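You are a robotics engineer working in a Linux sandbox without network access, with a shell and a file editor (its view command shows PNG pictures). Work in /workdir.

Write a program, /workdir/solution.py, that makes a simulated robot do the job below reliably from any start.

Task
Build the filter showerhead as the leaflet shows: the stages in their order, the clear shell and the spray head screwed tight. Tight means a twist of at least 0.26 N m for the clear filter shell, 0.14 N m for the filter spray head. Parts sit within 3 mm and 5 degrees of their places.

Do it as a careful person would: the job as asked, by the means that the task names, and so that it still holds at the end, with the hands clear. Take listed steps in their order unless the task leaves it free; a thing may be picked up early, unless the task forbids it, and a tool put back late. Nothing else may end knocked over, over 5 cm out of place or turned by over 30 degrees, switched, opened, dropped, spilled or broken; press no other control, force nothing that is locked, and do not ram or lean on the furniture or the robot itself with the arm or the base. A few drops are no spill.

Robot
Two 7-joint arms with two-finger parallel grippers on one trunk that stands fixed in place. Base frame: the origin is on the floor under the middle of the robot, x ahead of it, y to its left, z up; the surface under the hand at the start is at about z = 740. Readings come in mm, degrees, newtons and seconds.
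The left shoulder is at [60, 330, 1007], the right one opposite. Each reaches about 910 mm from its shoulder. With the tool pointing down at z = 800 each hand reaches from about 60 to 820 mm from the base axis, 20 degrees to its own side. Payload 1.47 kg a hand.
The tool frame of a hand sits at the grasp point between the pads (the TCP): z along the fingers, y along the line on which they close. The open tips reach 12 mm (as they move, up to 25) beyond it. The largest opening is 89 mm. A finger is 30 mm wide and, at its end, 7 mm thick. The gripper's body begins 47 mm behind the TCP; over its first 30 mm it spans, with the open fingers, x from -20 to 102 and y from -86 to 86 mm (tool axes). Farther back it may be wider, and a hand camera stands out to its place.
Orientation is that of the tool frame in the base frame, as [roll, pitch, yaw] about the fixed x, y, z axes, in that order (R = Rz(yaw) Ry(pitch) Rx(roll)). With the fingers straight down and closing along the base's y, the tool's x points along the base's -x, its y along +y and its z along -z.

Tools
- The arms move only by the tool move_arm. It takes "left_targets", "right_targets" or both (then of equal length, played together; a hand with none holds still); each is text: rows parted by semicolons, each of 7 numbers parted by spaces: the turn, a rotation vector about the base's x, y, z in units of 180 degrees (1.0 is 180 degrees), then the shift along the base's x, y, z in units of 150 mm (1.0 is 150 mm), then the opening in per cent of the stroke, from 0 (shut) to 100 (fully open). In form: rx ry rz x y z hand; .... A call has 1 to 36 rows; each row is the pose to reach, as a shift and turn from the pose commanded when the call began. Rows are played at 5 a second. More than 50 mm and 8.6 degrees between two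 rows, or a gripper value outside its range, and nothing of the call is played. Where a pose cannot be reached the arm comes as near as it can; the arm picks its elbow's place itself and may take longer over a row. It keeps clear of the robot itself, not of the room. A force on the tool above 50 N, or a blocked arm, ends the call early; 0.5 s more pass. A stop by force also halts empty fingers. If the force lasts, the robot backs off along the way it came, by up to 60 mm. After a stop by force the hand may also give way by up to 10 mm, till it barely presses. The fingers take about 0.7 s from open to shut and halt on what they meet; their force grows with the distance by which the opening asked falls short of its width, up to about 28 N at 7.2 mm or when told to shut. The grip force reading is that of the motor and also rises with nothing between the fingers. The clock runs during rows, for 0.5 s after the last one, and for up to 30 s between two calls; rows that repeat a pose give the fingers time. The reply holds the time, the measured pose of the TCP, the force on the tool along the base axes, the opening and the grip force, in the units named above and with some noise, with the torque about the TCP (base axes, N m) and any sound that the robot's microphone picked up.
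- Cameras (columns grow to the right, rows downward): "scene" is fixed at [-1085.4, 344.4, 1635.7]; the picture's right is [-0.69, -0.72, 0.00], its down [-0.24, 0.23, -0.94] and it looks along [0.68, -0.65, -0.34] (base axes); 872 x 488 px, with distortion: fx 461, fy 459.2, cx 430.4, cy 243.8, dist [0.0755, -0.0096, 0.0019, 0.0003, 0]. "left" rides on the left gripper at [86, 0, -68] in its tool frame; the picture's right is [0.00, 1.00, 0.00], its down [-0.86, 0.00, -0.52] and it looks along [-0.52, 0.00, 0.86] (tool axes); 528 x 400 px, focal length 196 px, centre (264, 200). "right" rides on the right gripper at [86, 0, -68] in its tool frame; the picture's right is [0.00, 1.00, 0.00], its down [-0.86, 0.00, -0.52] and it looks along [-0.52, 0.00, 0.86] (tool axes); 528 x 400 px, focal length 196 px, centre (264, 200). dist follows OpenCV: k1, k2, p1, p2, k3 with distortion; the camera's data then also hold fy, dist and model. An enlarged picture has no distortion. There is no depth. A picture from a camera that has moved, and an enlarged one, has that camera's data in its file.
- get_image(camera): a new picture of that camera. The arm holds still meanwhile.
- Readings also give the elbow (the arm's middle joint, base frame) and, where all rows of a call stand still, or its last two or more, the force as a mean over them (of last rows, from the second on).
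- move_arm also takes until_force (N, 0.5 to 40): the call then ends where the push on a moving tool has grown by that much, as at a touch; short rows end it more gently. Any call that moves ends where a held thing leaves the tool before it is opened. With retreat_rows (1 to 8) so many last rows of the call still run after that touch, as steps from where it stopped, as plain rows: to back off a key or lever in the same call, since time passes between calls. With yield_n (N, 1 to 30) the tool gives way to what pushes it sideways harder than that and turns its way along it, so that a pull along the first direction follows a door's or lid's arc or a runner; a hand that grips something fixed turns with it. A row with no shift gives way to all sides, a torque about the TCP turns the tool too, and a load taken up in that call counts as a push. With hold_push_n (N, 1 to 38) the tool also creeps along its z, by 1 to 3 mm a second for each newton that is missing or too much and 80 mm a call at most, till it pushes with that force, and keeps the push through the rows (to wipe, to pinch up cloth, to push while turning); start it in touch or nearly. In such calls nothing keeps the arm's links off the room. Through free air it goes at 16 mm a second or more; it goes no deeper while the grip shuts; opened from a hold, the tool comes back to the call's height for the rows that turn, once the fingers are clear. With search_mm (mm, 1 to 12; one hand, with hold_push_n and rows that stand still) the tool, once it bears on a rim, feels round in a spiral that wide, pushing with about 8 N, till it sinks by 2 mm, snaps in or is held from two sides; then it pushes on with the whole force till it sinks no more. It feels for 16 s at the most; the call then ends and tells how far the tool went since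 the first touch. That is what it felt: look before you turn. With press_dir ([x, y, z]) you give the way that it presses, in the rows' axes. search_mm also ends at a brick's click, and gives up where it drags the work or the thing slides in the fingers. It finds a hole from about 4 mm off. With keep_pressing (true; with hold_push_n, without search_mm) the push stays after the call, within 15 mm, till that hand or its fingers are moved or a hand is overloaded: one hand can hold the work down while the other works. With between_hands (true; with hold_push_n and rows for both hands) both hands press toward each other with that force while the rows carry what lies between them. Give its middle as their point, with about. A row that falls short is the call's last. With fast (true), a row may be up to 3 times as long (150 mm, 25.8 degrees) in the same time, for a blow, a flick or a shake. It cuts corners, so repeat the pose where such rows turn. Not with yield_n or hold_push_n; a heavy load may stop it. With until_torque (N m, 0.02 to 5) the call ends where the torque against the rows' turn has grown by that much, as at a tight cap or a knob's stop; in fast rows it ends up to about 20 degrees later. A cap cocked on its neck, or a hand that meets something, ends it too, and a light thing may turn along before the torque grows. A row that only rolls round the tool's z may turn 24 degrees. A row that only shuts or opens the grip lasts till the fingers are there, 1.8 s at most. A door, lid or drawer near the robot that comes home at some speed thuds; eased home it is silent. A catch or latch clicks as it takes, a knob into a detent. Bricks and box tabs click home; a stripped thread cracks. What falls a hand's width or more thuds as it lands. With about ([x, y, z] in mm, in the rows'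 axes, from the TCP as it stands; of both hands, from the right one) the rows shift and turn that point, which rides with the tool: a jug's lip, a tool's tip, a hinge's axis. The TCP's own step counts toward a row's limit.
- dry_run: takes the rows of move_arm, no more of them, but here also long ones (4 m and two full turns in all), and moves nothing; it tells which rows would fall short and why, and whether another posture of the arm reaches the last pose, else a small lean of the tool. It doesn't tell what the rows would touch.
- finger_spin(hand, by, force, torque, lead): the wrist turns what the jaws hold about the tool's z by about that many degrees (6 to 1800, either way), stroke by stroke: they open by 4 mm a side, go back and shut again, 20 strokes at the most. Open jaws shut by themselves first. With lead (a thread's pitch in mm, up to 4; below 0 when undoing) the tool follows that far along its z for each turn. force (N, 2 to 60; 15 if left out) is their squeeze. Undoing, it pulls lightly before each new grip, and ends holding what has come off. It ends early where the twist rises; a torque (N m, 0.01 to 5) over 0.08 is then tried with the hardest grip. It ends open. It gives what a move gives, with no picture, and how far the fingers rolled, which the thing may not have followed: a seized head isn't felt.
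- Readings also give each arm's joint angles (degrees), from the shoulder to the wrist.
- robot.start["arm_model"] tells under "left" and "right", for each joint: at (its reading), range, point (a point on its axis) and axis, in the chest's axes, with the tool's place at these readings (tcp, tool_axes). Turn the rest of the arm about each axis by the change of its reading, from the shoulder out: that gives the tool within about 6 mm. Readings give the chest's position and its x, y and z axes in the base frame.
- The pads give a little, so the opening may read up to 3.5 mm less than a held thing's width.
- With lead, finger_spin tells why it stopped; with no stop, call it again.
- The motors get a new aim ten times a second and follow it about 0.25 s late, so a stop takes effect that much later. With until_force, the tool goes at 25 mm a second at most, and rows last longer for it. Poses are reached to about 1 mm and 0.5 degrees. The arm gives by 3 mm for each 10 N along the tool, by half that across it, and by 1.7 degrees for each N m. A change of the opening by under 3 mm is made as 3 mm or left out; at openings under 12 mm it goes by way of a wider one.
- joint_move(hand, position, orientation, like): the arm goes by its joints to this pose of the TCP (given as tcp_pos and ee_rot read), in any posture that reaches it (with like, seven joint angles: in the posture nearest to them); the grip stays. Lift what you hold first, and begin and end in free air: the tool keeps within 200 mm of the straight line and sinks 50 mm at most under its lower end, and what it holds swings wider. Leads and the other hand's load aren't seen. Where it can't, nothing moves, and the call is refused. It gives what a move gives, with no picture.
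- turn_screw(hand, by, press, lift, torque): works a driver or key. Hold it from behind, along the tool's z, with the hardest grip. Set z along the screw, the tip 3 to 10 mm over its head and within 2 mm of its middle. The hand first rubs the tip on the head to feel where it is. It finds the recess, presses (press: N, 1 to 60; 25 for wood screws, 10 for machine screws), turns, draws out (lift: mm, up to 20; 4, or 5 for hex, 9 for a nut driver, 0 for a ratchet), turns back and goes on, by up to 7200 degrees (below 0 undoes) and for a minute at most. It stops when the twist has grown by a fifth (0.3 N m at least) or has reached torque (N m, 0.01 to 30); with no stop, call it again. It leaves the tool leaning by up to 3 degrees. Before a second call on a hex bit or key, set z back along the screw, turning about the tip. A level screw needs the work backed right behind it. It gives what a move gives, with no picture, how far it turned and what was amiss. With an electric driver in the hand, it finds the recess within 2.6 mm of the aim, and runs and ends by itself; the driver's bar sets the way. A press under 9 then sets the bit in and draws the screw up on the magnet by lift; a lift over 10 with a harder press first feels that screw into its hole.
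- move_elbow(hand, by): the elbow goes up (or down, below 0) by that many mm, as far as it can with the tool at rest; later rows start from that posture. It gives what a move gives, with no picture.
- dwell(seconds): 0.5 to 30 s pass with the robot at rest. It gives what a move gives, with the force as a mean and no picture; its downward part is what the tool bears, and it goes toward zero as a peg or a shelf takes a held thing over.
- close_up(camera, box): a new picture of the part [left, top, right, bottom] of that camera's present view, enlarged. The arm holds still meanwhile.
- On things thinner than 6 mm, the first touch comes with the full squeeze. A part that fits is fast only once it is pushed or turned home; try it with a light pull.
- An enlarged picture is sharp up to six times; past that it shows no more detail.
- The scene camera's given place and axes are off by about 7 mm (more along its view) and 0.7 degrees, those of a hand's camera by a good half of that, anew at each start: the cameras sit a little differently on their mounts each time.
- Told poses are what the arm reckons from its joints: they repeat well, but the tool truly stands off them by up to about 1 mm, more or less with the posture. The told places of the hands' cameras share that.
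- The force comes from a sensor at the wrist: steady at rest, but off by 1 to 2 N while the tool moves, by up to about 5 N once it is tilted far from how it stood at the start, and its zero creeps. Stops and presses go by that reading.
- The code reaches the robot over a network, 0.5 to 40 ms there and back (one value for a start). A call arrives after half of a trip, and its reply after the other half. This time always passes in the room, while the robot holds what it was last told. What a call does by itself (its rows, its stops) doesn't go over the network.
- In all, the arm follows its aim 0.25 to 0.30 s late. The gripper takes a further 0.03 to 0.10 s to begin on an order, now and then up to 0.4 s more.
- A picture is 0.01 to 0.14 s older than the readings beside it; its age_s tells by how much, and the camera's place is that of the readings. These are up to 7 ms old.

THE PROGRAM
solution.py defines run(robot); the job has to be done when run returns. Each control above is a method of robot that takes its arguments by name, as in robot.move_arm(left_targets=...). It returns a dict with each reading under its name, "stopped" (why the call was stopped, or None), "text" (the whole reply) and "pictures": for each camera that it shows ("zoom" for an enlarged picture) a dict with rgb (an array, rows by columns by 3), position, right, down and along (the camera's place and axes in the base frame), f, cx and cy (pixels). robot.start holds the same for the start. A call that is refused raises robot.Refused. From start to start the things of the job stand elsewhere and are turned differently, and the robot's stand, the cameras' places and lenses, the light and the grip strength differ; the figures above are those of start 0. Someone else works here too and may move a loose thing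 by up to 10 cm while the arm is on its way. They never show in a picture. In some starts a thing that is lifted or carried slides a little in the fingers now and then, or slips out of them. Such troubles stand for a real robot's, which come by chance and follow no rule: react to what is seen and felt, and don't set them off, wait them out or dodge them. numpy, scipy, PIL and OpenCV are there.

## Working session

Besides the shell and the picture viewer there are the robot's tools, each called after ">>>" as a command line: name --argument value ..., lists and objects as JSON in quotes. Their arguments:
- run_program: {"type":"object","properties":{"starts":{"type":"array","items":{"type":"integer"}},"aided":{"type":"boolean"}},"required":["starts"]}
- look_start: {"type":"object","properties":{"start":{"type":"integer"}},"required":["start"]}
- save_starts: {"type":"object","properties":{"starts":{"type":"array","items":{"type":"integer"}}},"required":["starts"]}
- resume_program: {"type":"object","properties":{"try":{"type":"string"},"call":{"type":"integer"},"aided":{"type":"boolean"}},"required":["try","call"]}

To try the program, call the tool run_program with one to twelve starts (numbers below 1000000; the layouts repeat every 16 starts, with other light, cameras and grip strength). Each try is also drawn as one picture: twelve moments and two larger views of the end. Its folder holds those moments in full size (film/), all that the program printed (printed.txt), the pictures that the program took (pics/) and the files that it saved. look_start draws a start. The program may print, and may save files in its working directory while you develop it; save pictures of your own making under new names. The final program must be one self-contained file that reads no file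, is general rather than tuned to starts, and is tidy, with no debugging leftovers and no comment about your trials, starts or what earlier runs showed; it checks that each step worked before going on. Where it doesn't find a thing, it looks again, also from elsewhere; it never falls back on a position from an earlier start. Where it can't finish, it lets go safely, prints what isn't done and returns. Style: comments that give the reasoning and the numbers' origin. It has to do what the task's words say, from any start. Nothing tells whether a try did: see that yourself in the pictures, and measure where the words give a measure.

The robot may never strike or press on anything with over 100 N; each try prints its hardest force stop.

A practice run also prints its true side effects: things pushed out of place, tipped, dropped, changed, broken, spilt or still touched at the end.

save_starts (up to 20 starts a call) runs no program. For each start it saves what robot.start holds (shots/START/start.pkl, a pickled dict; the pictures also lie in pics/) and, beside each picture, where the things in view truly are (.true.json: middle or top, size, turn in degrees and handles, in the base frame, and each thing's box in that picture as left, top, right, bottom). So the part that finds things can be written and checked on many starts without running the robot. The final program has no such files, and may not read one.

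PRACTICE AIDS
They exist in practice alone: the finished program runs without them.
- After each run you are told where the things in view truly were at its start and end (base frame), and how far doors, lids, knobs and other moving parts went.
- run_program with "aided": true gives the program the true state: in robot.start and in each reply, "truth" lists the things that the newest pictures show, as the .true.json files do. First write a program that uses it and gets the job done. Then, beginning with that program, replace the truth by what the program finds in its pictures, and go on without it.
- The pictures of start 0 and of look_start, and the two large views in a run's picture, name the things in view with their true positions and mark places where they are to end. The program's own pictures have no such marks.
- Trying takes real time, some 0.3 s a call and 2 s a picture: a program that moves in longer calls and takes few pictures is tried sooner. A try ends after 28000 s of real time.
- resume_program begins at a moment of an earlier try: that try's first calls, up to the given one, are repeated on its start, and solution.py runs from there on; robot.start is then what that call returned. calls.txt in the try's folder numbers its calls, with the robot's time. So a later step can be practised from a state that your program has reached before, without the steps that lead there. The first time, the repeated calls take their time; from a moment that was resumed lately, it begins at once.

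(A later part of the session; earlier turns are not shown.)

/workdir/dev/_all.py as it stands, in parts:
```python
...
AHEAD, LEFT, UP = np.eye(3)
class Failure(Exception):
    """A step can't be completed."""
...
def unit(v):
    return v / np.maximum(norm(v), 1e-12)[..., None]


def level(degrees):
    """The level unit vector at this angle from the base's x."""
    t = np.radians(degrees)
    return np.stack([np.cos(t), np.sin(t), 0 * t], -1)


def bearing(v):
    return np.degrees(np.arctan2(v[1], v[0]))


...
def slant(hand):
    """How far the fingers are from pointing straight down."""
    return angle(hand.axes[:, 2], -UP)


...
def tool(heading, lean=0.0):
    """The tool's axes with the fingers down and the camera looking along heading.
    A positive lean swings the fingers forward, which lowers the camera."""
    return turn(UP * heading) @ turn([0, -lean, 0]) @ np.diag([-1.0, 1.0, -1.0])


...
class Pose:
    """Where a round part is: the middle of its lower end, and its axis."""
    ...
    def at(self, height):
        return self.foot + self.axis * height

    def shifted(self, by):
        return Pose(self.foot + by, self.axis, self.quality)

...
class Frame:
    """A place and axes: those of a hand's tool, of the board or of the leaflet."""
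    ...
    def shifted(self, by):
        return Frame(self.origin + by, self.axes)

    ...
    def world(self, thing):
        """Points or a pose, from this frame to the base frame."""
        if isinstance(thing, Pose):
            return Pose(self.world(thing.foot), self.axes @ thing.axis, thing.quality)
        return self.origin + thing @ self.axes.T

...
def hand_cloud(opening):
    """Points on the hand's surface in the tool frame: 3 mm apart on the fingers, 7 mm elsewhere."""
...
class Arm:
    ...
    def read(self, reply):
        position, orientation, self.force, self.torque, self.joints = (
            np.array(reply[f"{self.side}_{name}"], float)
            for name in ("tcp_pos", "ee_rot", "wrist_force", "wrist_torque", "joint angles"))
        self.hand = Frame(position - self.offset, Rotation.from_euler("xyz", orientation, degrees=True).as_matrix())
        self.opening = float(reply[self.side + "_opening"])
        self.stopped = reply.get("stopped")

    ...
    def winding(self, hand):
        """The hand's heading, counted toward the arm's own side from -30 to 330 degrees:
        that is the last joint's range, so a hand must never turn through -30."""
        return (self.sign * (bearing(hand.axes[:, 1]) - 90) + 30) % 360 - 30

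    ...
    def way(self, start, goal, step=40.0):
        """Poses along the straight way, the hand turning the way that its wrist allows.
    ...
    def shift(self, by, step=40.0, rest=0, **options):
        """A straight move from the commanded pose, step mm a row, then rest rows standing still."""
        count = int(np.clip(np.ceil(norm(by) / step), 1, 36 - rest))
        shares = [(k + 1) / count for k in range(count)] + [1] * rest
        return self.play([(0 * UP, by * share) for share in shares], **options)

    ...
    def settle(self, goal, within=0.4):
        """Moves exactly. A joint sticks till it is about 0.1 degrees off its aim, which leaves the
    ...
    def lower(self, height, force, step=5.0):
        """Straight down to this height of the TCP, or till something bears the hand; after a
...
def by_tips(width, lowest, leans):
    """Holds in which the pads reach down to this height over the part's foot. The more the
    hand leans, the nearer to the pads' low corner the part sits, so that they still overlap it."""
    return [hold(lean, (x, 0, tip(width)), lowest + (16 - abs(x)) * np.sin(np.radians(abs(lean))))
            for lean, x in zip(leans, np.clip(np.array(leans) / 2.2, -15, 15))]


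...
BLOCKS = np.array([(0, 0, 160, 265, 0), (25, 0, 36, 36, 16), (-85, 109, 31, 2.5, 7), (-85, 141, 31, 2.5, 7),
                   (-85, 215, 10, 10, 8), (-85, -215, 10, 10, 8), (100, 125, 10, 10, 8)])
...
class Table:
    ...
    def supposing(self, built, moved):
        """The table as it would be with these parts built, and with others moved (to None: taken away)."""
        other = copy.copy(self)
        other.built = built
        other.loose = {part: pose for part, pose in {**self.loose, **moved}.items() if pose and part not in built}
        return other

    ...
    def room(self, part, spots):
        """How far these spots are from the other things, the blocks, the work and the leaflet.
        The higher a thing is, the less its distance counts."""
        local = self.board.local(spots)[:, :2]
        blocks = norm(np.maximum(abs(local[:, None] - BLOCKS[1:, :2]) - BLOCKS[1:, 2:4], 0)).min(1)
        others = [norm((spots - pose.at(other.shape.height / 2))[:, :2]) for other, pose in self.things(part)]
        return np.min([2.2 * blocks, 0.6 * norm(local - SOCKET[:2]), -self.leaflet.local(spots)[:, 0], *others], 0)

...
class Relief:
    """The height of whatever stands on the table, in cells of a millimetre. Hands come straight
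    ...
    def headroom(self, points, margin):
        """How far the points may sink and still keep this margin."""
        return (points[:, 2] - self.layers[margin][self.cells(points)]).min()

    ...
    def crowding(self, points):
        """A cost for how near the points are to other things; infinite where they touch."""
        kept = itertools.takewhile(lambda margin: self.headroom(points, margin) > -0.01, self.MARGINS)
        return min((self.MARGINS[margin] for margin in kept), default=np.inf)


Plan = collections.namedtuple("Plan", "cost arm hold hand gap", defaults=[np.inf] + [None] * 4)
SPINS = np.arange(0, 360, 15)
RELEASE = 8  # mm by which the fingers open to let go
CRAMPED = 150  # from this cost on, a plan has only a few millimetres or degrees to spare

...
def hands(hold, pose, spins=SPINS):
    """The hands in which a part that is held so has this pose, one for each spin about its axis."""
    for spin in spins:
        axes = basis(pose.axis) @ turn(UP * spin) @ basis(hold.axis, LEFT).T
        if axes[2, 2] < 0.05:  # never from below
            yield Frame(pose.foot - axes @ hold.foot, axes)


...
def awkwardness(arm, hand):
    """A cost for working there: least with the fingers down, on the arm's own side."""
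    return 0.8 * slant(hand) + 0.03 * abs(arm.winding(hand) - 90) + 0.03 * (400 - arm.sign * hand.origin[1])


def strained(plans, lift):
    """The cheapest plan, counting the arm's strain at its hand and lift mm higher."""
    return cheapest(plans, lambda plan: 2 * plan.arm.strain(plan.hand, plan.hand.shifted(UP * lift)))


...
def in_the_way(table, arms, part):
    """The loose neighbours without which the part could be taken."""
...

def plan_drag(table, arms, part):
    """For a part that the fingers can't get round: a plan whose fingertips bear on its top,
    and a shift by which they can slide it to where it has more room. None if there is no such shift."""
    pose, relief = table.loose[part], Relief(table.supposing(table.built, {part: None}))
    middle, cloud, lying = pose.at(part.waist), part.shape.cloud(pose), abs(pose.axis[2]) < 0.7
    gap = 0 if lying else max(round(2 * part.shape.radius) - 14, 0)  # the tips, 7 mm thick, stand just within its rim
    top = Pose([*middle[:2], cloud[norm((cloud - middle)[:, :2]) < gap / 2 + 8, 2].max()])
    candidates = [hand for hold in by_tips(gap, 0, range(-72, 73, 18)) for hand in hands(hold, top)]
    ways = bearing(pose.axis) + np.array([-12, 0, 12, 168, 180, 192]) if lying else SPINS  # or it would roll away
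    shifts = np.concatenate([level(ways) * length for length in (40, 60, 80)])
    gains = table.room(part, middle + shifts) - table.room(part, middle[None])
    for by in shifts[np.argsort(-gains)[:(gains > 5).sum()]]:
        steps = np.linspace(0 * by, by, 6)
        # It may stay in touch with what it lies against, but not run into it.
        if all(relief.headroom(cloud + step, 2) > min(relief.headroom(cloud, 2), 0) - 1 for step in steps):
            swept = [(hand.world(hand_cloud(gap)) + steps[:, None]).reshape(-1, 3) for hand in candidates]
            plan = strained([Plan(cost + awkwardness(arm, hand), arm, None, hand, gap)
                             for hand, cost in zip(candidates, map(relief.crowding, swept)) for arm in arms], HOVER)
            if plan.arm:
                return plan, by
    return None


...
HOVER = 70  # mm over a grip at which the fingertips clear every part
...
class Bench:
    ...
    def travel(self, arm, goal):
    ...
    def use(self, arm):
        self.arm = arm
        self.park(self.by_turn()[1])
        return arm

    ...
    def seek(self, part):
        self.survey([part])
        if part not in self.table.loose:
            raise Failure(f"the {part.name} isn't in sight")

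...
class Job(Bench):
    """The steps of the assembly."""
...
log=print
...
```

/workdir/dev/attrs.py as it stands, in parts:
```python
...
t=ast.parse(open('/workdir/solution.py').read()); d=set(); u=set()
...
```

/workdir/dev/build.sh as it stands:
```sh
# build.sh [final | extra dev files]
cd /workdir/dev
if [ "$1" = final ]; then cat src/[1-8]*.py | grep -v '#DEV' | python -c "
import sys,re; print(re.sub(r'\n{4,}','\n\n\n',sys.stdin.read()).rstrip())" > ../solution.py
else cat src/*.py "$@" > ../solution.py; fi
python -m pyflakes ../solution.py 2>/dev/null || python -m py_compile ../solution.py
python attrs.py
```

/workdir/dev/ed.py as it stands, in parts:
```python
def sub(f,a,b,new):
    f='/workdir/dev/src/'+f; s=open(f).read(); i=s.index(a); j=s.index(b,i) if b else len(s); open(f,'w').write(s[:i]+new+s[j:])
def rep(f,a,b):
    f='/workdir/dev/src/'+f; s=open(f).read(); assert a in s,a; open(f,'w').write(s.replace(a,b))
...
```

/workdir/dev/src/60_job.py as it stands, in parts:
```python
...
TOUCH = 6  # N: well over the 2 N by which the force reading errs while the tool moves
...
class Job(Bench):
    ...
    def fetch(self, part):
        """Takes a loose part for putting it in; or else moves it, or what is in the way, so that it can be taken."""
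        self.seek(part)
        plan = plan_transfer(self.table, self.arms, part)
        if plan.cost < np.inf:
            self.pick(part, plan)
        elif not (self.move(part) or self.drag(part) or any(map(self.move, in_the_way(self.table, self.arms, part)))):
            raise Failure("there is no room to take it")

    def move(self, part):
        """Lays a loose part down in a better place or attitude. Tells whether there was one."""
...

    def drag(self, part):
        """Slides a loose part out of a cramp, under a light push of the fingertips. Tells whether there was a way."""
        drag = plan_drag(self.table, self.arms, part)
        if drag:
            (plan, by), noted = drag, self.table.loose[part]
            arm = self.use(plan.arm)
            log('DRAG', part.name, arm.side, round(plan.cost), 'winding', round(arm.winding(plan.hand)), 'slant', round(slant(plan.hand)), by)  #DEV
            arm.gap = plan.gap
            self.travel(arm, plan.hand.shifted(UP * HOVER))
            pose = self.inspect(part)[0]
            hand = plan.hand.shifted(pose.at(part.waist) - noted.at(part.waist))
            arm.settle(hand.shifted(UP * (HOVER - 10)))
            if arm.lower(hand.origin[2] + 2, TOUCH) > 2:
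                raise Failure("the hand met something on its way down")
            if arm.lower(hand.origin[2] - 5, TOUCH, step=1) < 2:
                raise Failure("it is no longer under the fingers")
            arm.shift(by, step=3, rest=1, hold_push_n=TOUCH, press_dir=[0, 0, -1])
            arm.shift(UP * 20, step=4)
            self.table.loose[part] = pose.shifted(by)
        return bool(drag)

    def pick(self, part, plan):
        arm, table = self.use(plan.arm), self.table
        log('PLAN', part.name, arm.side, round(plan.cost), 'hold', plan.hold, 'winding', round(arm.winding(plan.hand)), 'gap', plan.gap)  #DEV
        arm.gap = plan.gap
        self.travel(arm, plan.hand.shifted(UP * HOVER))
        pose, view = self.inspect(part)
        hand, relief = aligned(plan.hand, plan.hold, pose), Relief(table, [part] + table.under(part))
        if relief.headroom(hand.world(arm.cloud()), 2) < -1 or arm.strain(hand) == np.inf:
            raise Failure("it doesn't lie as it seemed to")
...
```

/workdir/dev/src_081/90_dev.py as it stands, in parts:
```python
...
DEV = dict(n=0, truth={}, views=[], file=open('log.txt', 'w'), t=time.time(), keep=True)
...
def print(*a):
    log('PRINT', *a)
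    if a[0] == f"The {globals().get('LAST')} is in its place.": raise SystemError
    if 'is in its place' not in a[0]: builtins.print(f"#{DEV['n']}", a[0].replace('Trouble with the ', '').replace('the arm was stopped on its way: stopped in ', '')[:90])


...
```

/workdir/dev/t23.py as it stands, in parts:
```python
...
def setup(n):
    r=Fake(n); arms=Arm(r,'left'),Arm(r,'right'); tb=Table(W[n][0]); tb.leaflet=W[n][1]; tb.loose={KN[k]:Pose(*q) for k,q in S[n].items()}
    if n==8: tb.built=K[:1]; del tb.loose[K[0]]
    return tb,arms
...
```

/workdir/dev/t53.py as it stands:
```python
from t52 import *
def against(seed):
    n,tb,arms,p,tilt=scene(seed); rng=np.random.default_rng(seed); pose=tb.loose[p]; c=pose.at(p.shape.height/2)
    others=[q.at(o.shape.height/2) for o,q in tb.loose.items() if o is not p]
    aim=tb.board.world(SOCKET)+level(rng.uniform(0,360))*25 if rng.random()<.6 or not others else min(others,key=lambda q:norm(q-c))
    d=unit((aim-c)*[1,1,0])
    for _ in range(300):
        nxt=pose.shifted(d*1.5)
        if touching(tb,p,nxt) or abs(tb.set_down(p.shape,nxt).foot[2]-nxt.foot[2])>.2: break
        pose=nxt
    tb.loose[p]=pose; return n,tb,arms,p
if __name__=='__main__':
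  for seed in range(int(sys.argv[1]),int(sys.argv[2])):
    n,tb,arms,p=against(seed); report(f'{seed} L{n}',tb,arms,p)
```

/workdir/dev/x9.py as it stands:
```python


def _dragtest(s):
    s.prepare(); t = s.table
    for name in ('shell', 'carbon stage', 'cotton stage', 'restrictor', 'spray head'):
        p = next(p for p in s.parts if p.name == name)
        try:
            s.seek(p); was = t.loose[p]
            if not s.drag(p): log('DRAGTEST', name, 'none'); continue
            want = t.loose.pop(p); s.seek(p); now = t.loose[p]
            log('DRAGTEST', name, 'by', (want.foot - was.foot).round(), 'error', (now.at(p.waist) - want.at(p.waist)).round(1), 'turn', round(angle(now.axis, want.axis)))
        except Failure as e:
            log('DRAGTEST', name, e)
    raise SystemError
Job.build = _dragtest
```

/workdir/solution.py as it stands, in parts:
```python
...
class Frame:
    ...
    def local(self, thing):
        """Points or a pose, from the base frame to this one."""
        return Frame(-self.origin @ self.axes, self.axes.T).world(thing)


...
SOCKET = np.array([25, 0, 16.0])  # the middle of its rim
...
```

```bash
cd /workdir/dev; cat > e_push.py <<'EOF'
from ed import *
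s=open(L).read(); i=s.index('def plan_drag')
open(L,'w').write(s[:i]+'''def plan_push(table, arms, part):
    """For a part that the fingers can't get round: a plan with the shut fingers RUN_UP behind it,
    and a shift by which they can push it to where it has more room. None if there is no such shift."""
    pose, present, relief = table.loose[part], Relief(table), Relief(table.supposing(table.built, {part: None}))
    middle, cloud, lying = pose.at(part.waist), part.shape.cloud(pose), abs(pose.axis[2]) < 0.7
    ways = bearing(pose.axis) + np.array([-8, 0, 8, 172, 180, 188]) if lying else SPINS  # or it would roll away
    shifts = np.concatenate([level(ways) * length for length in (40, 60, 80)])
    gains = table.room(part, middle + shifts) - table.room(part, middle[None])
    low, high = np.percentile(cloud[:, 2], [0, 100])
    tips = Pose([*middle[:2], 0.8 * low + 0.2 * high])  # pushed this low, it doesn't tip over
    for by in shifts[np.argsort(-gains)[:(gains > 5).sum()]]:
        steps, plans = np.linspace(0 * by, by, 6), []
        # It may stay in touch with what it lies against, but not run into it.
        if any(relief.headroom(cloud + step, 2) < min(relief.headroom(cloud, 2), 0) - 1 for step in steps):
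            continue
        for fingers in by_tips(0, 0, range(-60, 61, 15)):
            for hand in hands(fingers, tips, bearing(by) + np.arange(0, 360, 90)):  # square to the way
                points = hand.world(hand_cloud(0))
                back = unit(by) * ((cloud @ unit(by)).min() - (points[points[:, 2] < high] @ unit(by)).max())
                start = hand.shifted(back - unit(by) * RUN_UP)
                if present.headroom(start.world(hand_cloud(0)), 2) > 0:
                    cost = relief.crowding((points + back + steps[:, None]).reshape(-1, 3))
                    plans += [Plan(cost + awkwardness(arm, start), arm, None, start, 0) for arm in arms]
        plan = strained(plans, HOVER)
        if plan.arm:
            return plan, by
    return None


''')
rep(L,'''CRAMPED = 150''','''RUN_UP = 8  # mm behind a part at which the fingers come down to push it: twice what its noted place may be off
CRAMPED = 150''')
sub(J,'    def drag(self','    def pick(self','''    def push(self, part):
        """Pushes a loose part out of a cramp with the shut fingers. Tells whether there was a way."""
        push = plan_push(self.table, self.arms, part)
        if push:
            plan, by = push
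            arm = self.use(plan.arm)
            log('PUSH', part.name, arm.side, round(plan.cost), 'winding', round(arm.winding(plan.hand)), 'slant', round(slant(plan.hand)), by)  #DEV
            arm.gap = plan.gap
            self.travel(arm, plan.hand.shifted(UP * HOVER))
            self.come_down(plan.hand)
            arm.shift(by + unit(by) * RUN_UP, step=3, rest=1, until_force=TOUCH)
            arm.shift(-unit(by) * RUN_UP, step=3)
            arm.shift(UP * HOVER, step=10)
            self.table.loose[part] = self.table.loose[part].shifted(by)
        return bool(push)

    def come_down(self, hand):
        """From the hover over this hand straight down to it."""
        self.arm.settle(hand.shifted(UP * (HOVER - 10)))
        if self.arm.lower(hand.origin[2], TOUCH) > 2:
            raise Failure("the hand met something on its way down")

''')
s=open(J).read()
old='''        arm.settle(hand.shifted(UP * (HOVER - 10)))
        if arm.lower(hand.origin[2], TOUCH) > 2:
            raise Failure("the hand met something on its way down")
'''
print(s.count(old)); s=s.replace(old,'        self.come_down(hand)\n')
s=s.replace('self.move(part) or self.drag(part) or any(map(self.move, in_the_way(self.table, self.arms, part)))','self.move(part) or any(map(self.move, in_the_way(self.table, self.arms, part))) or self.push(part)')
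open(J,'w').write(s)
EOF
cat ed.py; python e_push.py; grep -n "def pick" -B6 -A3 src/60_job.py; sed -i 's/plan_drag/plan_push/; s/drag{/push{/' t52.py; sed -i 's/s.drag(p)/s.push(p)/' x9.py; cd ..; sh dev/build.sh; cd dev; cat lib.py | head -30; (OMP_NUM_THREADS=1 timeout 550 python t52.py > o1.txt 2>&1 &); OMP_NUM_THREADS=1 timeout 550 python t53.py 0 60 > o2.txt 2>&1; cat o1.txt; grep -v ' ok [0-9]* s' o2.txt; grep -c . o2.txt; grep push o2.txt
```

```text
def sub(f,a,b,new):
    f='/workdir/dev/src/'+f; s=open(f).read(); i=s.index(a); j=s.index(b,i) if b else len(s); open(f,'w').write(s[:i]+new+s[j:])
def rep(f,a,b):
    f='/workdir/dev/src/'+f; s=open(f).read(); assert a in s,a; open(f,'w').write(s.replace(a,b))
H,V,A,P,T,L,B,J,D='10_head.py 20_view.py 30_arm.py 35_parts.py 40_table.py 50_plan.py 55_bench.py 60_job.py 90_dev.py'.split()
117-                raise Failure("it is no longer under the fingers")
118-            arm.shift(by, step=3, rest=1, hold_push_n=TOUCH, press_dir=[0, 0, -1])
119-            arm.shift(UP * 20, step=4)
120-            self.table.loose[part] = pose.shifted(by)
121-        return bool(drag)
122-
123:    def pick(self, part, plan):
124-        arm, table = self.use(plan.arm), self.table
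125-        log('PLAN', part.name, arm.side, round(plan.cost), 'hold', plan.hold, 'winding', round(arm.winding(plan.hand)), 'gap', plan.gap)  #DEV
126-        arm.gap = plan.gap
unknown attrs: []
unused: [] []
import pickle,json,glob,os,sys
_src=''.join(''.join(l for l in open(f) if 'trace(' not in l) for f in sorted(glob.glob('/workdir/dev/src/[1-8]*.py')))
open('/workdir/dev/_all.py','w').write(_src+'\nlog=print\nversus=lambda *a:""\n')
from _all import *
from util import load,proj,ortho
np.set_printoptions(suppress=True, precision=2, linewidth=200)
class Fake:
    def __init__(s,n): s.start=pickle.load(open(f'/workdir/shots/{n}/start.pkl','rb'))
def truth(n):
    T={}
    for m,c in [(m,c) for m in (n%16+16,n%16,n) for c in ('scene','left','right')]:
        for t in json.load(open(f'/workdir/shots/{m}/pics/000_{c}.true.json'))['things']:
            k=t['name'].split(); k=k[0] if k[-1]=='stage' else k[-1]
            if k=='board' and t['centre'][2]<700: continue
            if k=='screen': T.setdefault('screens',{})[t['centre'][1]>-40]=t
            else: T[k]=t
    for i,(c,t) in enumerate(sorted(T.pop('screens').items(),key=lambda q:-q[0])): T[f'screen{i}']=t
    return T
class _A: pass
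def views(run,start="*"):
    """the pictures that the program took in this run, in order"""
    d=glob.glob(f'/workdir/runs/{run:03d}_start{start}')[0]
    V=pickle.load(open(d+'/views.pkl','rb'))
    fs=sorted([f for f in glob.glob(d+'/pics/*.png')],key=lambda f:int(os.path.basename(f).split('_')[0]))[-len(V):]
    out=[]
    for f,v in zip(fs,V):
        a=_A(); a.hand=Frame(*v['hand'][:2]); a.opening=v['hand'][2]; a.offset=v.get('offset',np.zeros(3)); a.mount_error=v['mount']; a.side=v['side']; a.brown=v.get('brown')
        w=View(load(f),a); w.file=f; w.n=v['n']; w.side=v['side']; w.info=v; out.append(w)
    return out
def draw(v,items=(),s=2,label=None):
Traceback (most recent call last):
  File "/workdir/dev/t52.py", line 22, in <module>
    tb.loose[p]=tb.set_down(SHELL,Pose(np.array([533,-43,776.])-ax*55.5,ax)); report(619,tb,arms,p)
                                                                              ~~~~~~^^^^^^^^^^^^^^^
  File "/workdir/dev/t52.py", line 19, in report
    print(tag,p.name,(tb.board.local(c)-SOCKET)[:2].round(),'lf',round(tb.leaflet.local(c)[0]),'tilt',round(angle(ax,UP)),round(bearing(ax)),*solve(tb,arms,p),round(time.time()-t),'s',flush=True)
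                                                                                                                                              ~~~~~^^^^^^^^^^^
  File "/workdir/dev/t52.py", line 13, in solve
    d=plan_push(tb,arms,p)
      ^^^^^^^^^
NameError: name 'plan_push' is not defined
Traceback (most recent call last):
  File "/workdir/dev/t53.py", line 14, in <module>
    n,tb,arms,p=against(seed); report(f'{seed} L{n}',tb,arms,p)
                               ~~~~~~^^^^^^^^^^^^^^^^^^^^^^^^^^
  File "/workdir/dev/t52.py", line 19, in report
    print(tag,p.name,(tb.board.local(c)-SOCKET)[:2].round(),'lf',round(tb.leaflet.local(c)[0]),'tilt',round(angle(ax,UP)),round(bearing(ax)),*solve(tb,arms,p),round(time.time()-t),'s',flush=True)
                                                                                                                                              ~~~~~^^^^^^^^^^^
  File "/workdir/dev/t52.py", line 13, in solve
    d=plan_push(tb,arms,p)
      ^^^^^^^^^
NameError: name 'plan_push' is not defined
24
    d=plan_push(tb,arms,p)
NameError: name 'plan_push' is not definedTraceback (most recent call last):
  File "/workdir/dev/e_push.py", line 2, in <module>
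    s=open(L).read(); i=s.index('def plan_drag')
      ~~~~^^^
FileNotFoundError: [Errno 2] No such file or directory: '50_plan.py'
```

```bash
cd /workdir/dev; sed -i "s/open(L/open('src\/'+L/g; s/open(J/open('src\/'+J/g" e_push.py; python e_push.py;  cd ..; sh dev/build.sh; cd dev; (OMP_NUM_THREADS=1 timeout 550 python t52.py > o1.txt 2>&1 &); OMP_NUM_THREADS=1 timeout 550 python t53.py 0 100 > o2.txt 2>&1; cat o1.txt; grep -Ev '[0-9] ok [0-9]* s' o2.txt; grep -c . o2.txt
```

```text
2
unknown attrs: []
unused: [] []
619 shell [64. -2.] lf -122 tilt 91 90 push[ 11. -79.] c106 sl15 ok 7 s
612 copper stage [119.  57.] lf -77 tilt 0 0 move ok 4 s
27 upper screen [31. 66.] lf -166 tilt 0 0 clear spray head ok 9 s
1020 mineral stage [-84. 182.] lf -259 tilt 90 180 push[40.  5.] c26 sl15 STUCK 32 s
1021 copper stage [163. -64.] lf -33 tilt 0 0 clear shell move ok 23 s
1039 restrictor [-14.  51.] lf -231 tilt 0 0 clear spray head clear spray head clear spray head clear spray head clear spray head LOOP 72 s
4 L11 spray head [20. 64.] lf -166 tilt 75 150 move ok 4 s
14 L3 restrictor [-43.  14.] lf -251 tilt 180 -64 push[10. 39.] c169 sl60 move ok 8 s
15 L14 upper screen [  58. -121.] lf -147 tilt 0 0 clear shell ok 9 s
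20 L14 cotton stage [ 11. -59.] lf -186 tilt 0 0 move ok 5 s
21 L5 shell [71. 88.] lf -100 tilt 91 137 move ok 7 s
23 L0 upper screen [   6. -128.] lf -216 tilt 0 0 clear shell ok 9 s
28 L10 restrictor [-10. -43.] lf -218 tilt 180 -78 push[-39.  10.] c113 sl60 move ok 8 s
31 L9 restrictor [-12. -44.] lf -212 tilt 0 0 STUCK 7 s
43 L8 upper screen [-64. -25.] lf -270 tilt 0 0 clear restrictor ok 8 s
45 L14 mineral stage [-37.  44.] lf -222 tilt 90 94 move ok 4 s
46 L8 restrictor [-47.  40.] lf -262 tilt 90 -172 STUCK 6 s
50 L12 shell [107.  -8.] lf -80 tilt 91 53 move ok 5 s
52 L15 mineral stage [ 35. 207.] lf -124 tilt 90 81 clear spray head move ok 17 s
53 L12 base [-76. -66.] lf -264 tilt 104 -114 move ok 4 s
57 L0 upper screen [   7. -125.] lf -215 tilt 0 0 clear shell ok 9 s
67 L12 copper stage [107.  90.] lf -79 tilt 0 0 move ok 5 s
74 L3 restrictor [122. 265.] lf -137 tilt 180 -29 clear spray head move ok 26 s
89 L13 mineral stage [-14.  59.] lf -186 tilt 0 0 clear spray head ok 9 s
96 L13 shell [63. 22.] lf -108 tilt 91 101 STUCK 6 s
97 L3 upper screen [  74. -150.] lf -104 tilt 0 0 clear shell ok 12 s
98 L6 spray head [ 72. 146.] lf -118 tilt 75 15 move ok 5 s
100
```

```bash
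cd /workdir/dev; python - <<'EOF'
from ed import *
rep(L,"ways = bearing(pose.axis) + np.array([-8, 0, 8, 172, 180, 188]) if lying else SPINS  # or it would roll away","ways = bearing(pose.axis) + np.r_[-16:17:8, 164:197:8] if lying else SPINS  # across its axis it would roll away")
EOF
OMP_NUM_THREADS=1 python t53.py 96 97;  OMP_NUM_THREADS=1 python t53.py 46 47; cd ..; sh dev/build.sh dev/x9.py 2>&1 || true; tail -5 solution.py; cat dev/build.sh
```

```text
96 L13 shell [63. 22.] lf -108 tilt 91 101 STUCK 6 s
46 L8 restrictor [-47.  40.] lf -262 tilt 90 -172 push[-55. -25.] c95 sl60 ok 7 s
cat: dev/x9.py: No such file or directory
unknown attrs: []
unused: [] []
    except SystemError: pass
    except Exception: log('CRASH', traceback.format_exc()); builtins.print('CRASH', traceback.format_exc()[-90:])
    finally:
        pickle.dump(DEV['views'], open('views.pkl', 'wb'))
        builtins.print(DEV['n'], 'calls', len(DEV['views']), 'pictures', round(time.time() - t), 's, cpu', round(time.process_time()))
# build.sh [final | extra dev files]
cd /workdir/dev
if [ "$1" = final ]; then cat src/[1-8]*.py | grep -v '#DEV' | python -c "
import sys,re; print(re.sub(r'\n{4,}','\n\n\n',sys.stdin.read()).rstrip())" > ../solution.py
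else cat src/*.py "$@" > ../solution.py; fi
python -m pyflakes ../solution.py 2>/dev/null || python -m py_compile ../solution.py
python attrs.py
```

```bash
cd /workdir/dev; cat > t54.py <<'EOF'
from t53 import *
n,tb,arms,p=against(96); pose=tb.loose[p]; print(pose, bearing(tb.board.axes[:,0]))
table=tb; part=p
present, relief = Relief(table), Relief(table.supposing(table.built, {part: None}))
middle, cloud = pose.at(part.waist), part.shape.cloud(pose)
ways = bearing(pose.axis) + np.r_[-16:17:8, 164:197:8]
shifts = np.concatenate([level(ways) * length for length in (40, 60, 80)])
gains = table.room(part, middle + shifts) - table.room(part, middle[None])
print(relief.headroom(cloud, 2))
for by,g in zip(shifts,gains):
    print(by.round(),g.round(),[round(relief.headroom(cloud + step, 2)) for step in np.linspace(0*by,by,6)])
print({q.name:(tb.board.local(v.foot)-SOCKET).round() for q,v in tb.loose.items()})
EOF
OMP_NUM_THREADS=1 python t54.py; cd ..; sh dev/build.sh x9.py; tail -3 solution.py
```

```text
[492.5  27.2 777.8] ax[-0.2   0.98 -0.02] q0.00 0.0
-50.06088763405489
[ 3. 40.  0.] -2.0 [-50, -64, -66, -66, -66, -66]
[-2. 40.  0.] -5.0 [-50, -64, -66, -66, -66, -66]
[-8. 39.  0.] -6.0 [-50, -64, -66, -66, -66, -66]
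[-13.  38.   0.] -6.0 [-50, -64, -66, -66, -66, -66]
[-18.  35.   0.] -3.0 [-50, -64, -66, -66, -66, -66]
[ -3. -40.   0.] -2.0 [-50, -50, -6, -6, -14, -21]
[  2. -40.   0.] 1.0 [-50, -50, -3, -3, -1, -1]
[  8. -39.   0.] 4.0 [-50, -50, -1, 2, 2, 2]
[ 13. -38.   0.] 7.0 [-50, -50, 2, 2, 2, 2]
[ 18. -35.   0.] 10.0 [-50, -50, 2, 2, 2, 2]
[ 5. 60.  0.] -15.0 [-50, -66, -66, -66, -66, -66]
[-4. 60.  0.] -22.0 [-50, -66, -66, -66, -66, -66]
[-12.  59.   0.] -26.0 [-50, -66, -66, -66, -66, -66]
[-20.  57.   0.] -24.0 [-50, -66, -66, -66, -66, -66]
[-28.  53.   0.] -18.0 [-50, -66, -66, -66, -89, -91]
[ -5. -60.   0.] 2.0 [-50, -50, -6, -18, -25, -23]
[  4. -60.   0.] 6.0 [-50, -50, -3, -1, -1, 2]
[ 12. -59.   0.] 10.0 [-50, -50, 2, 2, 2, 2]
[ 20. -57.   0.] 14.0 [-50, -50, 2, 2, 2, 2]
[ 28. -53.   0.] 18.0 [-50, -50, 2, 2, 2, 2]
[ 6. 80.  0.] -16.0 [-50, -66, -66, -66, -66, -66]
[-5. 80.  0.] -26.0 [-50, -66, -66, -66, -66, -66]
[-16.  78.   0.] -33.0 [-50, -66, -66, -66, -66, -66]
[-27.  75.   0.] -29.0 [-50, -66, -66, -66, -66, -66]
[-37.  71.   0.] -20.0 [-50, -66, -66, -89, -84, -66]
[ -6. -80.   0.] 9.0 [-50, -6, -14, -25, -21, -9]
[  5. -80.   0.] 14.0 [-50, -3, -1, -1, 2, 2]
[ 16. -78.   0.] 18.0 [-50, -1, 2, 2, 2, 2]
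[ 27. -75.   0.] 23.0 [-50, 2, 2, 2, 2, 2]
[ 37. -71.   0.] 27.0 [-50, 2, 2, 2, 2, 2]
{'shell': array([ 74., -32.,  14.]), 'restrictor': array([-192., -145.,  -24.]), 'spray head': array([ 46.,  94., -16.])}
unknown attrs: []
unused: [] []
            log('DRAGTEST', name, e)
    raise SystemError
Job.build = _dragtest
```

>>> run_program --starts '[612,619,613]' --aided true

```text
start 612: the program ran to its end; ended at 302 s after 192 calls; force stops 0; side effects: sf flow on the floor; picture: runs/086_start612/film.png
truly, at the start (base frame, mm): shower filter base middle [446.0, -40.0, 809.0], turned 58.0 degrees; filter housing seal middle [498.0, 59.0, 757.0], turned -89.0 degrees; steel filter screen middle [496.0, 149.0, 758.0], turned -89.0 degrees; cotton filter stage middle [695.0, -384.0, 747.0], turned 97.0 degrees; copper filter stage middle [728.0, -4.0, 755.0], turned -76.0 degrees; carbon filter stage middle [528.0, -51.0, 755.0], turned -95.0 degrees; mineral filter stage middle [571.0, 68.0, 755.0], turned -169.0 degrees; steel filter screen middle [504.0, -281.0, 758.0], turned -89.0 degrees; flow restrictor middle [431.0, -201.0, 757.0], turned -105.0 degrees; clear filter shell middle [654.0, -200.0, 776.0], turned -179.0 degrees; filter spray head middle [672.0, -84.0, 780.0], turned 10.0 degrees; brown work board middle [585.0, -64.0, 752.0], turned -89.0 degrees
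truly, at the end (base frame, mm): shower filter base middle [446.0, -40.0, 809.0], turned 58.0 degrees; filter housing seal middle [498.0, 59.0, 757.0], turned -89.0 degrees; steel filter screen middle [496.0, 149.0, 758.0], turned -89.0 degrees; cotton filter stage middle [616.0, -388.0, 747.0], turned 113.0 degrees; copper filter stage middle [728.0, -4.0, 755.0], turned -76.0 degrees; carbon filter stage middle [489.0, -118.0, 755.0], turned -98.0 degrees; mineral filter stage middle [571.0, 68.0, 755.0], turned -169.0 degrees; steel filter screen middle [504.0, -281.0, 758.0], turned -89.0 degrees; clear filter shell middle [640.0, -212.0, 776.0], turned -93.0 degrees; filter spray head middle [706.0, -108.0, 771.0], turned 41.0 degrees
truly, parts that move: heated towel rail switch slides from 0 (shut) to 13 (open) mm: 0 at the start, 0 to 0 on the way, 0 at the end
192 calls 89 pictures 295 s, cpu 57

start 619: the program ran to its end; ended at 265 s after 199 calls; force stops 0; side effects: none; picture: runs/086_start619/film.png
truly, at the start (base frame, mm): shower filter base middle [294.0, -84.0, 809.0], turned -26.0 degrees; filter housing seal middle [359.0, 84.0, 757.0], turned -90.0 degrees; steel filter screen middle [359.0, 175.0, 758.0], turned -90.0 degrees; cotton filter stage middle [512.0, -214.0, 755.0], turned 38.0 degrees; copper filter stage middle [503.0, 284.0, 747.0], turned -125.0 degrees; carbon filter stage middle [287.0, 75.0, 755.0], turned 104.0 degrees; mineral filter stage middle [475.0, 104.0, 755.0], turned 76.0 degrees; steel filter screen middle [359.0, -255.0, 758.0], turned -90.0 degrees; flow restrictor middle [325.0, -24.0, 757.0], turned -178.0 degrees; clear filter shell middle [546.0, -24.0, 776.0], turned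 90.0 degrees; filter spray head middle [573.0, 65.0, 780.0], turned -178.0 degrees; brown work board middle [444.0, -40.0, 752.0], turned -90.0 degrees; shower filter leaflet middle [751.0, 8.0, 873.0], turned -91.0 degrees
truly, at the end (base frame, mm): shower filter base middle [294.0, -84.0, 809.0], turned -26.0 degrees; filter housing seal middle [359.0, 84.0, 757.0], turned -90.0 degrees; steel filter screen middle [359.0, 175.0, 758.0], turned -90.0 degrees; cotton filter stage middle [500.0, -270.0, 755.0], turned 52.0 degrees; copper filter stage middle [503.0, 284.0, 747.0], turned -125.0 degrees; carbon filter stage middle [270.0, 84.0, 752.0], turned 110.0 degrees; mineral filter stage middle [475.0, 104.0, 755.0], turned 76.0 degrees; steel filter screen middle [359.0, -255.0, 758.0], turned -90.0 degrees; flow restrictor middle [256.0, -1.0, 747.0], turned 48.0 degrees; clear filter shell middle [590.0, -64.0, 776.0], turned 18.0 degrees; filter spray head middle [573.0, 127.0, 780.0], turned 175.0 degrees
199 calls 114 pictures 283 s, cpu 44

start 613: the program ran to its end; ended at 256 s after 169 calls; force stops 0; side effects: none; picture: runs/086_start613/film.png
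truly, at the start (base frame, mm): shower filter base middle [323.0, -137.0, 809.0], turned 119.0 degrees; filter housing seal middle [359.0, 34.0, 757.0], turned -90.0 degrees; steel filter screen middle [359.0, 125.0, 758.0], turned -90.0 degrees; cotton filter stage middle [438.0, -396.0, 747.0], turned -150.0 degrees; copper filter stage middle [529.0, 199.0, 747.0], turned 80.0 degrees; carbon filter stage middle [426.0, -170.0, 755.0], turned 9.0 degrees; mineral filter stage middle [430.0, 155.0, 755.0], turned 25.0 degrees; steel filter screen middle [359.0, -305.0, 758.0], turned -90.0 degrees; flow restrictor middle [377.0, -28.0, 757.0], turned -120.0 degrees; clear filter shell middle [554.0, -167.0, 776.0], turned 110.0 degrees; filter spray head middle [529.0, 108.0, 780.0], turned -128.0 degrees; brown work board middle [444.0, -90.0, 752.0], turned -90.0 degrees; shower filter leaflet middle [732.0, -96.0, 873.0], turned -92.0 degrees
truly, at the end (base frame, mm): shower filter base middle [323.0, -137.0, 809.0], turned 119.0 degrees; filter housing seal middle [359.0, 34.0, 757.0], turned -90.0 degrees; steel filter screen middle [359.0, 125.0, 758.0], turned -90.0 degrees; cotton filter stage middle [464.0, -422.0, 747.0], turned -158.0 degrees; copper filter stage middle [529.0, 199.0, 747.0], turned 80.0 degrees; carbon filter stage middle [444.0, -246.0, 755.0], turned -7.0 degrees; mineral filter stage middle [430.0, 155.0, 755.0], turned 25.0 degrees; steel filter screen middle [359.0, -305.0, 758.0], turned -90.0 degrees; flow restrictor middle [299.0, -47.0, 757.0], turned -120.0 degrees; clear filter shell middle [552.0, -168.0, 776.0], turned 174.0 degrees; filter spray head middle [529.0, 108.0, 780.0], turned -128.0 degrees
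169 calls 79 pictures 246 s, cpu 34
```

```bash
cd /workdir; grep -hE 'PUSH|DRAGTEST|shift<push' runs/086_start*/log.txt | cut -c1-200
```

```text
#76 PUSH shell right 7 winding 73 slant 0 [-76.41 -23.69  -0.  ]
#83       shift<push<_dragtest r t134.8/118 p[ 710.  -182.5  784.9] w73 tilt0 F[-0.1 -0.3  0.2] T[ 0.04 -0.02  0.  ] op0.0 g21.6 q[ 10  51   5  72  -5  58 -92] stopped in row 14 (right hand): the forc
#84       shift<push<_dragtest r t135.9/119 p[ 717.5 -179.9  783.2] w73 tilt0 F[-0.4  0.   0.1] T[-0.01 -0.06  0.  ] op0.0 g22.2 q[ 10  53   5  68  -5  59 -92]
#85       shift<push<_dragtest r t137.9/121 p[ 717.5 -179.8  853.3] w73 tilt0 F[ 0.2 -0.1 -0.2] T[0.   0.03 0.  ] op0.0 g21.9 q[ 10  48   6  65  -4  67 -92]
#92 DRAGTEST shell by [-76. -24.   0.] error [62.9 12.5  0.3] turn 2
#97 PUSH carbon stage right 28 winding 120 slant 0 [-40.   -69.28   0.  ]
#103       shift<push<_dragtest r t170.7/161 p[506.8 -87.6 774.5] w120 tilt0 F[-0.3  0.   0.1] T[-0.01 -0.05  0.  ] op0.0 g22.0 q[ 12  25  17 119 -12  37 -23]
#104       shift<push<_dragtest r t171.8/162 p[511.7 -79.9 774.8] w120 tilt0 F[-0.2 -0.1 -0.1] T[ 0.01 -0.04  0.  ] op0.0 g21.8 q[ 12  26  17 118 -13  38 -22]
#105       shift<push<_dragtest r t173.8/164 p[510.4 -80.6 844.5] w120 tilt0 F[-0.2 -0.1 -0.1] T[ 0.01 -0.04  0.  ] op0.0 g21.8 q[ 11  18  19 116  -8  47 -25]
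#110 DRAGTEST carbon stage by [-40. -69.   0.] error [0.8 2.2 0.1] turn 0
#115 PUSH cotton stage right 0 winding 90 slant 0 [-80.   0.   0.]
#123       shift<push<_dragtest r t205.8/192 p[ 650.5 -384.   765.9] w90 tilt0 F[-0.1  0.   0. ] T[ 0.   -0.02  0.  ] op0.0 g22.6 q[ -2  38  -4  98   3  44 -97]
#124       shift<push<_dragtest r t206.9/193 p[ 658.4 -383.3  765.6] w90 tilt0 F[-0.2 -0.1  0. ] T[ 0.01 -0.04  0.  ] op0.0 g22.3 q[ -2  40  -4  95   3  45 -97]
#125       shift<push<_dragtest r t208.9/195 p[ 658.6 -383.7  836.3] w90 tilt0 F[-0.3 -0.1  0.2] T[ 0.01 -0.05  0.  ] op0.0 g22.1 q[ -2  33  -3  94   2  54 -96]
#133 DRAGTEST cotton stage by [-80.   0.   0.] error [ 1.5 -3.4  0.1] turn 0
#138 PUSH restrictor right 8 winding 75 slant 0 [-77.27 -20.71   0.  ]
#142       shift<push<_dragtest r t235.5/220 p[ 372.2 -216.4  775.1] w75 tilt0 F[0. 0. 0.] T[0. 0. 0.] op0.0 g22.1 q[  2  -2  18 157   1  24 -86] heard: thud, thud, thud
#143       shift<push<_dragtest r t236.7/221 p[ 380.6 -214.8  775.4] w75 tilt0 F[-0.3 -0.2  0.2] T[ 0.03 -0.05  0.01] op0.0 g21.7 q[  2   0  18 156   0  25 -85]
#144       shift<push<_dragtest r t238.6/222 p[ 379.5 -214.9  845.5] w75 tilt0 F[-0.4  0.   0.1] T[ 0.   -0.06  0.01] op0.0 g21.6 q[  4 -14  17 153   6  40 -90]
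#167 DRAGTEST restrictor the restrictor isn't in sight
#172 PUSH spray head left 81 winding 135 slant 30 [ 42.43 -42.43   0.  ]
#179       shift<push<_dragtest l t287.9/277 p[567.1  20.4 789.5] w135 tilt30 F[-0.3 -0.4 -0.4] T[ 0.1  -0.03 -0.04] op0.0 g20.9 q[ 30  78  22  21 -26 111  -8] left hand out of reach, approached as fa
#180       shift<push<_dragtest l t289.1/277 p[561.   26.2 789. ] w135 tilt30 F[-0.3  0.  -0.1] T[ 0.03 -0.06 -0.02] op0.0 g21.5 q[ 25  69  24  40 -26 104  -4]
#181       shift<push<_dragtest l t291.1/279 p[561.2  25.6 859.5] w135 tilt30 F[-0.4 -0.4 -0.8] T[ 0.11 -0.03 -0.05] op0.0 g20.6 q[ 29  69  22  27 -25 115  -7]
#192 DRAGTEST spray head by [ 42. -42.   0.] error [ 10.1   5.2 -27.8] turn 75
#70 DRAGTEST shell none
#75 PUSH carbon stage right 12 winding 75 slant 0 [ 20.71 -77.27   0.  ]
#83       shift<push<_dragtest r t124.6/111 p[ 437.4 -210.1  775.8] w75 tilt0 F[-0.3  0.3  0. ] T[-0.05 -0.03  0.01] op0.0 g18.7 q[ 10   8   8 145  -2  27 -86]
#84       shift<push<_dragtest r t125.8/112 p[ 434.8 -201.9  775.8] w75 tilt0 F[-0.1  0.1  0. ] T[-0.01  0.    0.  ] op0.0 g18.2 q[ 10   8   8 145  -3  27 -84]
#85       shift<push<_dragtest r t127.8/113 p[ 435.9 -202.2  846.3] w75 tilt0 F[-0.2  0.2 -0.1] T[-0.03 -0.02 -0.01] op0.0 g18.8 q[ 10  -3   9 142   1  40 -87]
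#90 DRAGTEST carbon stage by [ 21. -77.   0.] error [-3.2  1.6 -0.1] turn 0
#95 PUSH cotton stage right 17 winding 225 slant 15 [ 28.28 -28.28   0.  ]
#101       shift<push<_dragtest r t155.6/143 p[ 442.2 -399.   769.8] w225 tilt15 F[-0.3  0.   0. ] T[-0.01 -0.03 -0.01] op0.0 g19.1 q[-26  15  12 134   6  44  26]
#102       shift<push<_dragtest r t156.7/144 p[ 436.1 -393.2  769.7] w225 tilt15 F[-0.3  0.2 -0.2] T[-0.02 -0.02  0.  ] op0.0 g19.0 q[-26  14  13 136   7  44  26]
#103       shift<push<_dragtest r t158.7/145 p[ 436.4 -393.2  840.4] w225 tilt15 F[-0.2  0.   0. ] T[ 0.01  0.   -0.01] op0.0 g18.9 q[-26   4  13 134   8  56  26]
#131 DRAGTEST cotton stage by [ 28. -28.   0.] error [-2.  1.  0.] turn 0
#136 PUSH restrictor right 12 winding 75 slant 0 [-77.27 -20.71   0.  ]
#141       shift<push<_dragtest r t215.8/206 p[319.2 -43.6 775.9] w75 tilt0 F[-0.5 -0.4 -0.1] T[ 0.05 -0.05 -0.01] op0.0 g19.0 q[ 21   7  26 146  -6  27 -53]
#142       shift<push<_dragtest r t217.0/208 p[326.2 -41.6 775.9] w75 tilt0 F[-0.4 -0.3 -0.1] T[ 0.04 -0.04  0.  ] op0.0 g19.0 q[ 20   8  26 145  -7  28 -53]
#143       shift<push<_dragtest r t218.9/209 p[326.1 -41.4 845.8] w75 tilt0 F[-0.5  0.   0.1] T[ 0.   -0.06 -0.02] op0.0 g19.4 q[ 20  -4  27 143   3  40 -60]
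#149 DRAGTEST restrictor by [-77. -21.   0.] error [-0.5  2.   0. ] turn 0
#154 PUSH spray head left 9 winding 135 slant 0 [-28.28 -28.28   0.  ]
#162       shift<push<_dragtest l t247.0/235 p[563.5 140.  789.2] w135 tilt1 F[0.5 0.6 0.9] T[-0.01  0.02  0.  ] op0.0 g14.0 q[-11  32  34 112 -24  43  -8] stopped in row 8 (left hand): the force on t
#163       shift<push<_dragtest l t248.2/237 p[568.5 146.1 788.6] w135 tilt1 F[0.  0.3 0. ] T[-0.04 -0.01  0.  ] op0.0 g14.0 q[-11  32  33 111 -25  43  -8]
#164       shift<push<_dragtest l t250.1/238 p[567.6 145.7 858.5] w135 tilt1 F[-0.2  0.1  0.3] T[ 0.   -0.02  0.  ] op0.0 g13.3 q[-14  24  37 109 -18  52 -12]
#169 DRAGTEST spray head by [-28. -28.   0.] error [28.4 28.2  0. ] turn 0
#79 PUSH shell left 57 winding 16 slant 0 [ 22.55 -76.76   0.  ]
#83       shift<push<_dragtest l t118.9/110 p[544.9 -24.3 784. ] w16 tilt0 F[ 0.5  0.  -0.1] T[-0.02  0.07  0.  ] op0.0 g22.9 q[  18   40   22   94  -19   49 -116]
#84       shift<push<_dragtest l t120.1/112 p[542.1 -17.  784.3] w16 tilt0 F[ 0.3 -0.1 -0.1] T[0.01 0.04 0.01] op0.0 g22.5 q[  17   39   22   96  -19   48 -116]
#85       shift<push<_dragtest l t122.1/113 p[541.5 -16.8 854.2] w16 tilt0 F[ 0.3 -0.3 -0.1] T[0.04 0.02 0.  ] op0.0 g23.0 q[  15   33   25   94  -16   56 -118]
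#94 DRAGTEST shell by [ 23. -77.   0.] error [21.7 37.1 -1.2] turn 15
#104 PUSH carbon stage right 70 winding 30 slant 45 [-69.28  40.     0.  ]
#109       shift<push<_dragtest r t152.8/150 p[305.   64.5 779.7] w30 tilt45 F[0.1 0.2 0.1] T[-0.03  0.    0.01] op0.0 g22.4 q[  19   31   24  118   37   56 -137] stopped in row 12 (right hand): the f
#110       shift<push<_dragtest r t154.0/151 p[312.9  60.7 779.3] w30 tilt45 F[-0.1  0.3  0. ] T[-0.04  0.    0.01] op0.0 g22.4 q[  18   32   23  117   37   57 -137]
#111       shift<push<_dragtest r t156.0/152 p[312.7  60.6 849.3] w30 tilt45 F[ 0.   0.2 -0.1] T[-0.02  0.02  0.01] op0.0 g22.8 q[  16   22   25  117   37   65 -132]
#120 DRAGTEST carbon stage by [-69.  40.   0.] error [ 52.1 -31.1  -2.7] turn 14
#129 PUSH cotton stage right 7 winding 105 slant 0 [-15.53 -57.96   0.  ]
#135       shift<push<_dragtest r t186.7/189 p[ 505.4 -235.3  774.3] w105 tilt0 F[-0.1  0.4  0. ] T[-0.07 -0.01 -0.01] op0.0 g22.1 q[  2  17   9 132  -5  32 -59]
#136       shift<push<_dragtest r t187.9/190 p[ 507.  -227.   775.1] w105 tilt0 F[ 0.2  0.4 -0.1] T[-0.06  0.02 -0.01] op0.0 g22.4 q[  3  17   9 131  -5  32 -58]
#137       shift<push<_dragtest r t189.8/192 p[ 507.  -227.9  845.2] w105 tilt0 F[-0.1  0.4  0.1] T[-0.06 -0.01 -0.01] op0.0 g22.7 q[  2   8  11 129  -2  43 -61]
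#147 DRAGTEST cotton stage by [-16. -58.   0.] error [ 3.4  1.8 -0.1] turn 0
#156 PUSH restrictor right 39 winding 105 slant 15 [-77.27  20.71   0.  ]
#160       shift<push<_dragtest r t218.3/224 p[267.2  -8.3 778.5] w105 tilt15 F[0.2 0.5 0. ] T[-0.08  0.03 -0.01] op0.0 g22.4 q[ 15  18  44 133 -22  51   1]
#161       shift<push<_dragtest r t220.2/225 p[273.8 -10.1 778.6] w105 tilt15 F[0.  0.5 0. ] T[-0.08  0.    0.  ] op0.0 g22.6 q[ 14  19  44 132 -22  51   0]
#162       shift<push<_dragtest r t222.2/226 p[274.5 -10.1 848.1] w105 tilt15 F[ 0.   0.4 -0.3] T[-0.07  0.01 -0.02] op0.0 g22.4 q[ 10   7  49 130 -11  60  -9]
#174 DRAGTEST restrictor by [-77.  21.   0.] error [ 3.3  5.6 -6.2] turn 89
#183 PUSH spray head left 27 winding 90 slant 0 [ 0. 80.  0.]
#188       shift<push<_dragtest l t254.3/268 p[573.3  99.3 784.6] w90 tilt0 F[ 0.4 -0.7 -0.2] T[0.   0.07 0.01] op0.0 g22.8 q[  6  33  20 106 -16  44 -55]
#189       shift<push<_dragtest l t255.5/271 p[573.7  91.2 784.6] w90 tilt0 F[ 0.3  0.1 -0.6] T[-0.04  0.04  0.01] op0.0 g22.7 q[  7  34  20 104 -16  44 -54]
#190       shift<push<_dragtest l t257.4/274 p[572.6  91.2 855.1] w90 tilt0 F[ 0.4  0.2 -0.9] T[-0.04  0.06  0.  ] op0.0 g23.2 q[  5  27  23 103 -12  53 -57]
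#199 DRAGTEST spray head by [ 0. 80.  0.] error [  0.2 -17.3   0.2] turn 0
```

```bash
cd /workdir; grep -hE 'shift<push.*stopped' runs/086_start*/log.txt | cut -c150-450; grep -hE 'DRAGTEST shell|candidate shell' runs/086_start613/log.txt | cut -c1-200
```

```text
5  58 -92] stopped in row 14 (right hand): the force on the tool changed by as much as was asked; the commanded pose now lies on the row's line, as far along as the tool got
3  -8] stopped in row 8 (left hand): the force on the tool changed by as much as was asked; the commanded pose now lies on the row's line, as far along as the tool got
37   56 -137] stopped in row 12 (right hand): the force on the tool changed by as much as was asked; the commanded pose now lies on the row's line, as far along as the tool got
#55    candidate shell [ 574.5 -219.8  777.7] ax[-0.34  0.94 -0.02] q0.87 -> [ 573.7 -218.9  777.4] ax[-0.34  0.94 -0.02] q0.79 ERR[0.7 0.3 0.1] true tilt 92 yaw 110.0
#70 DRAGTEST shell none
```

```bash
cd /workdir/dev; python - <<'EOF'
from ed import *
rep(L,"""    gains = table.room(part, middle + shifts) - table.room(part, middle[None])
""","""    on_board = (abs(table.board.local(middle + shifts)[:, :2]) < BLOCKS[0, 2:4] - 30).all(1)  # or it might fall off
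    gains = (table.room(part, middle + shifts) - table.room(part, middle[None])) * on_board
""")
rep(J,"step=3, rest=1, until_force=TOUCH)\n            arm.shift(-unit(by)","step=3, rest=1, until_force=3 * TOUCH)  # only a jam is to stop it\n            arm.shift(-unit(by)")
EOF
cat > x10.py <<'EOF'


_prep = Job.prepare
def _prepare(s):
    _prep(s); t = s.table
    p = next(p for p in s.parts if p.name == 'shell'); pose = t.loose[p]; c = pose.at(50)
    d = unit(np.cross(pose.axis, UP)); to = t.board.world(SOCKET) - c; d = d * np.sign(d @ to)
    n = max(abs(d @ t.board.axes[:, 0]) + abs(d @ t.board.axes[:, 1]), 1)
    length = d @ to - 36 * n - 30
    arm = s.use(s.arms[int(c[1] < 0)]); arm.gap = 0
    w = (arm.sign * (bearing(d) + 90)) % 180
    hand = Frame([*(c - d * 50)[:2], t.board.origin[2] + 45], tool(arm.sign * w))
    s.travel(arm, hand.shifted(UP * HOVER)); s.come_down(hand)
    arm.shift(d * (length + 9), step=1.5, until_force=15); arm.shift(-d * 3); arm.shift(UP * 80)
    t.loose.pop(p); s.seek(p); log('WEDGED', t.board.local(t.loose[p].at(55)) - SOCKET)
Job.prepare = _prepare
Job.cramped = lambda s, p: False
EOF
cd ..; sh dev/build.sh x10.py; cd dev; python - <<'EOF'
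from t23 import *
for n in range(16):
    try: tb,arms=setup(n)
    except Exception as e: print(n,'x'); continue
    q=tb.loose[KN['shell']]; print(n,(tb.board.local(q.at(55))-SOCKET).round(),round(bearing(q.axis)))
EOF
```

```text
unknown attrs: []
unused: [] []
0 [  46. -139.   12.] -129
1 [  53. -105.   12.] -47
2 [ 103. -143.   11.] 175
3 [ 112. -144.   12.] 90
4 [  42. -137.   12.] -179
5 [ 85. -78.  12.] 110
6 [ 97. -73.  13.] -123
7 [ 98. -21.  11.] -8
8 [86. -9. 12.] -70
9 [ 94. -54.  12.] 121
10 [108. -16.  12.] 65
11 [77. 16. 12.] 91
12 [ 56. -49.  12.] 41
13 [  30. -103.   12.] 107
14 [  96. -110.   12.] 121
15 [77. 32. 13.] 146
```

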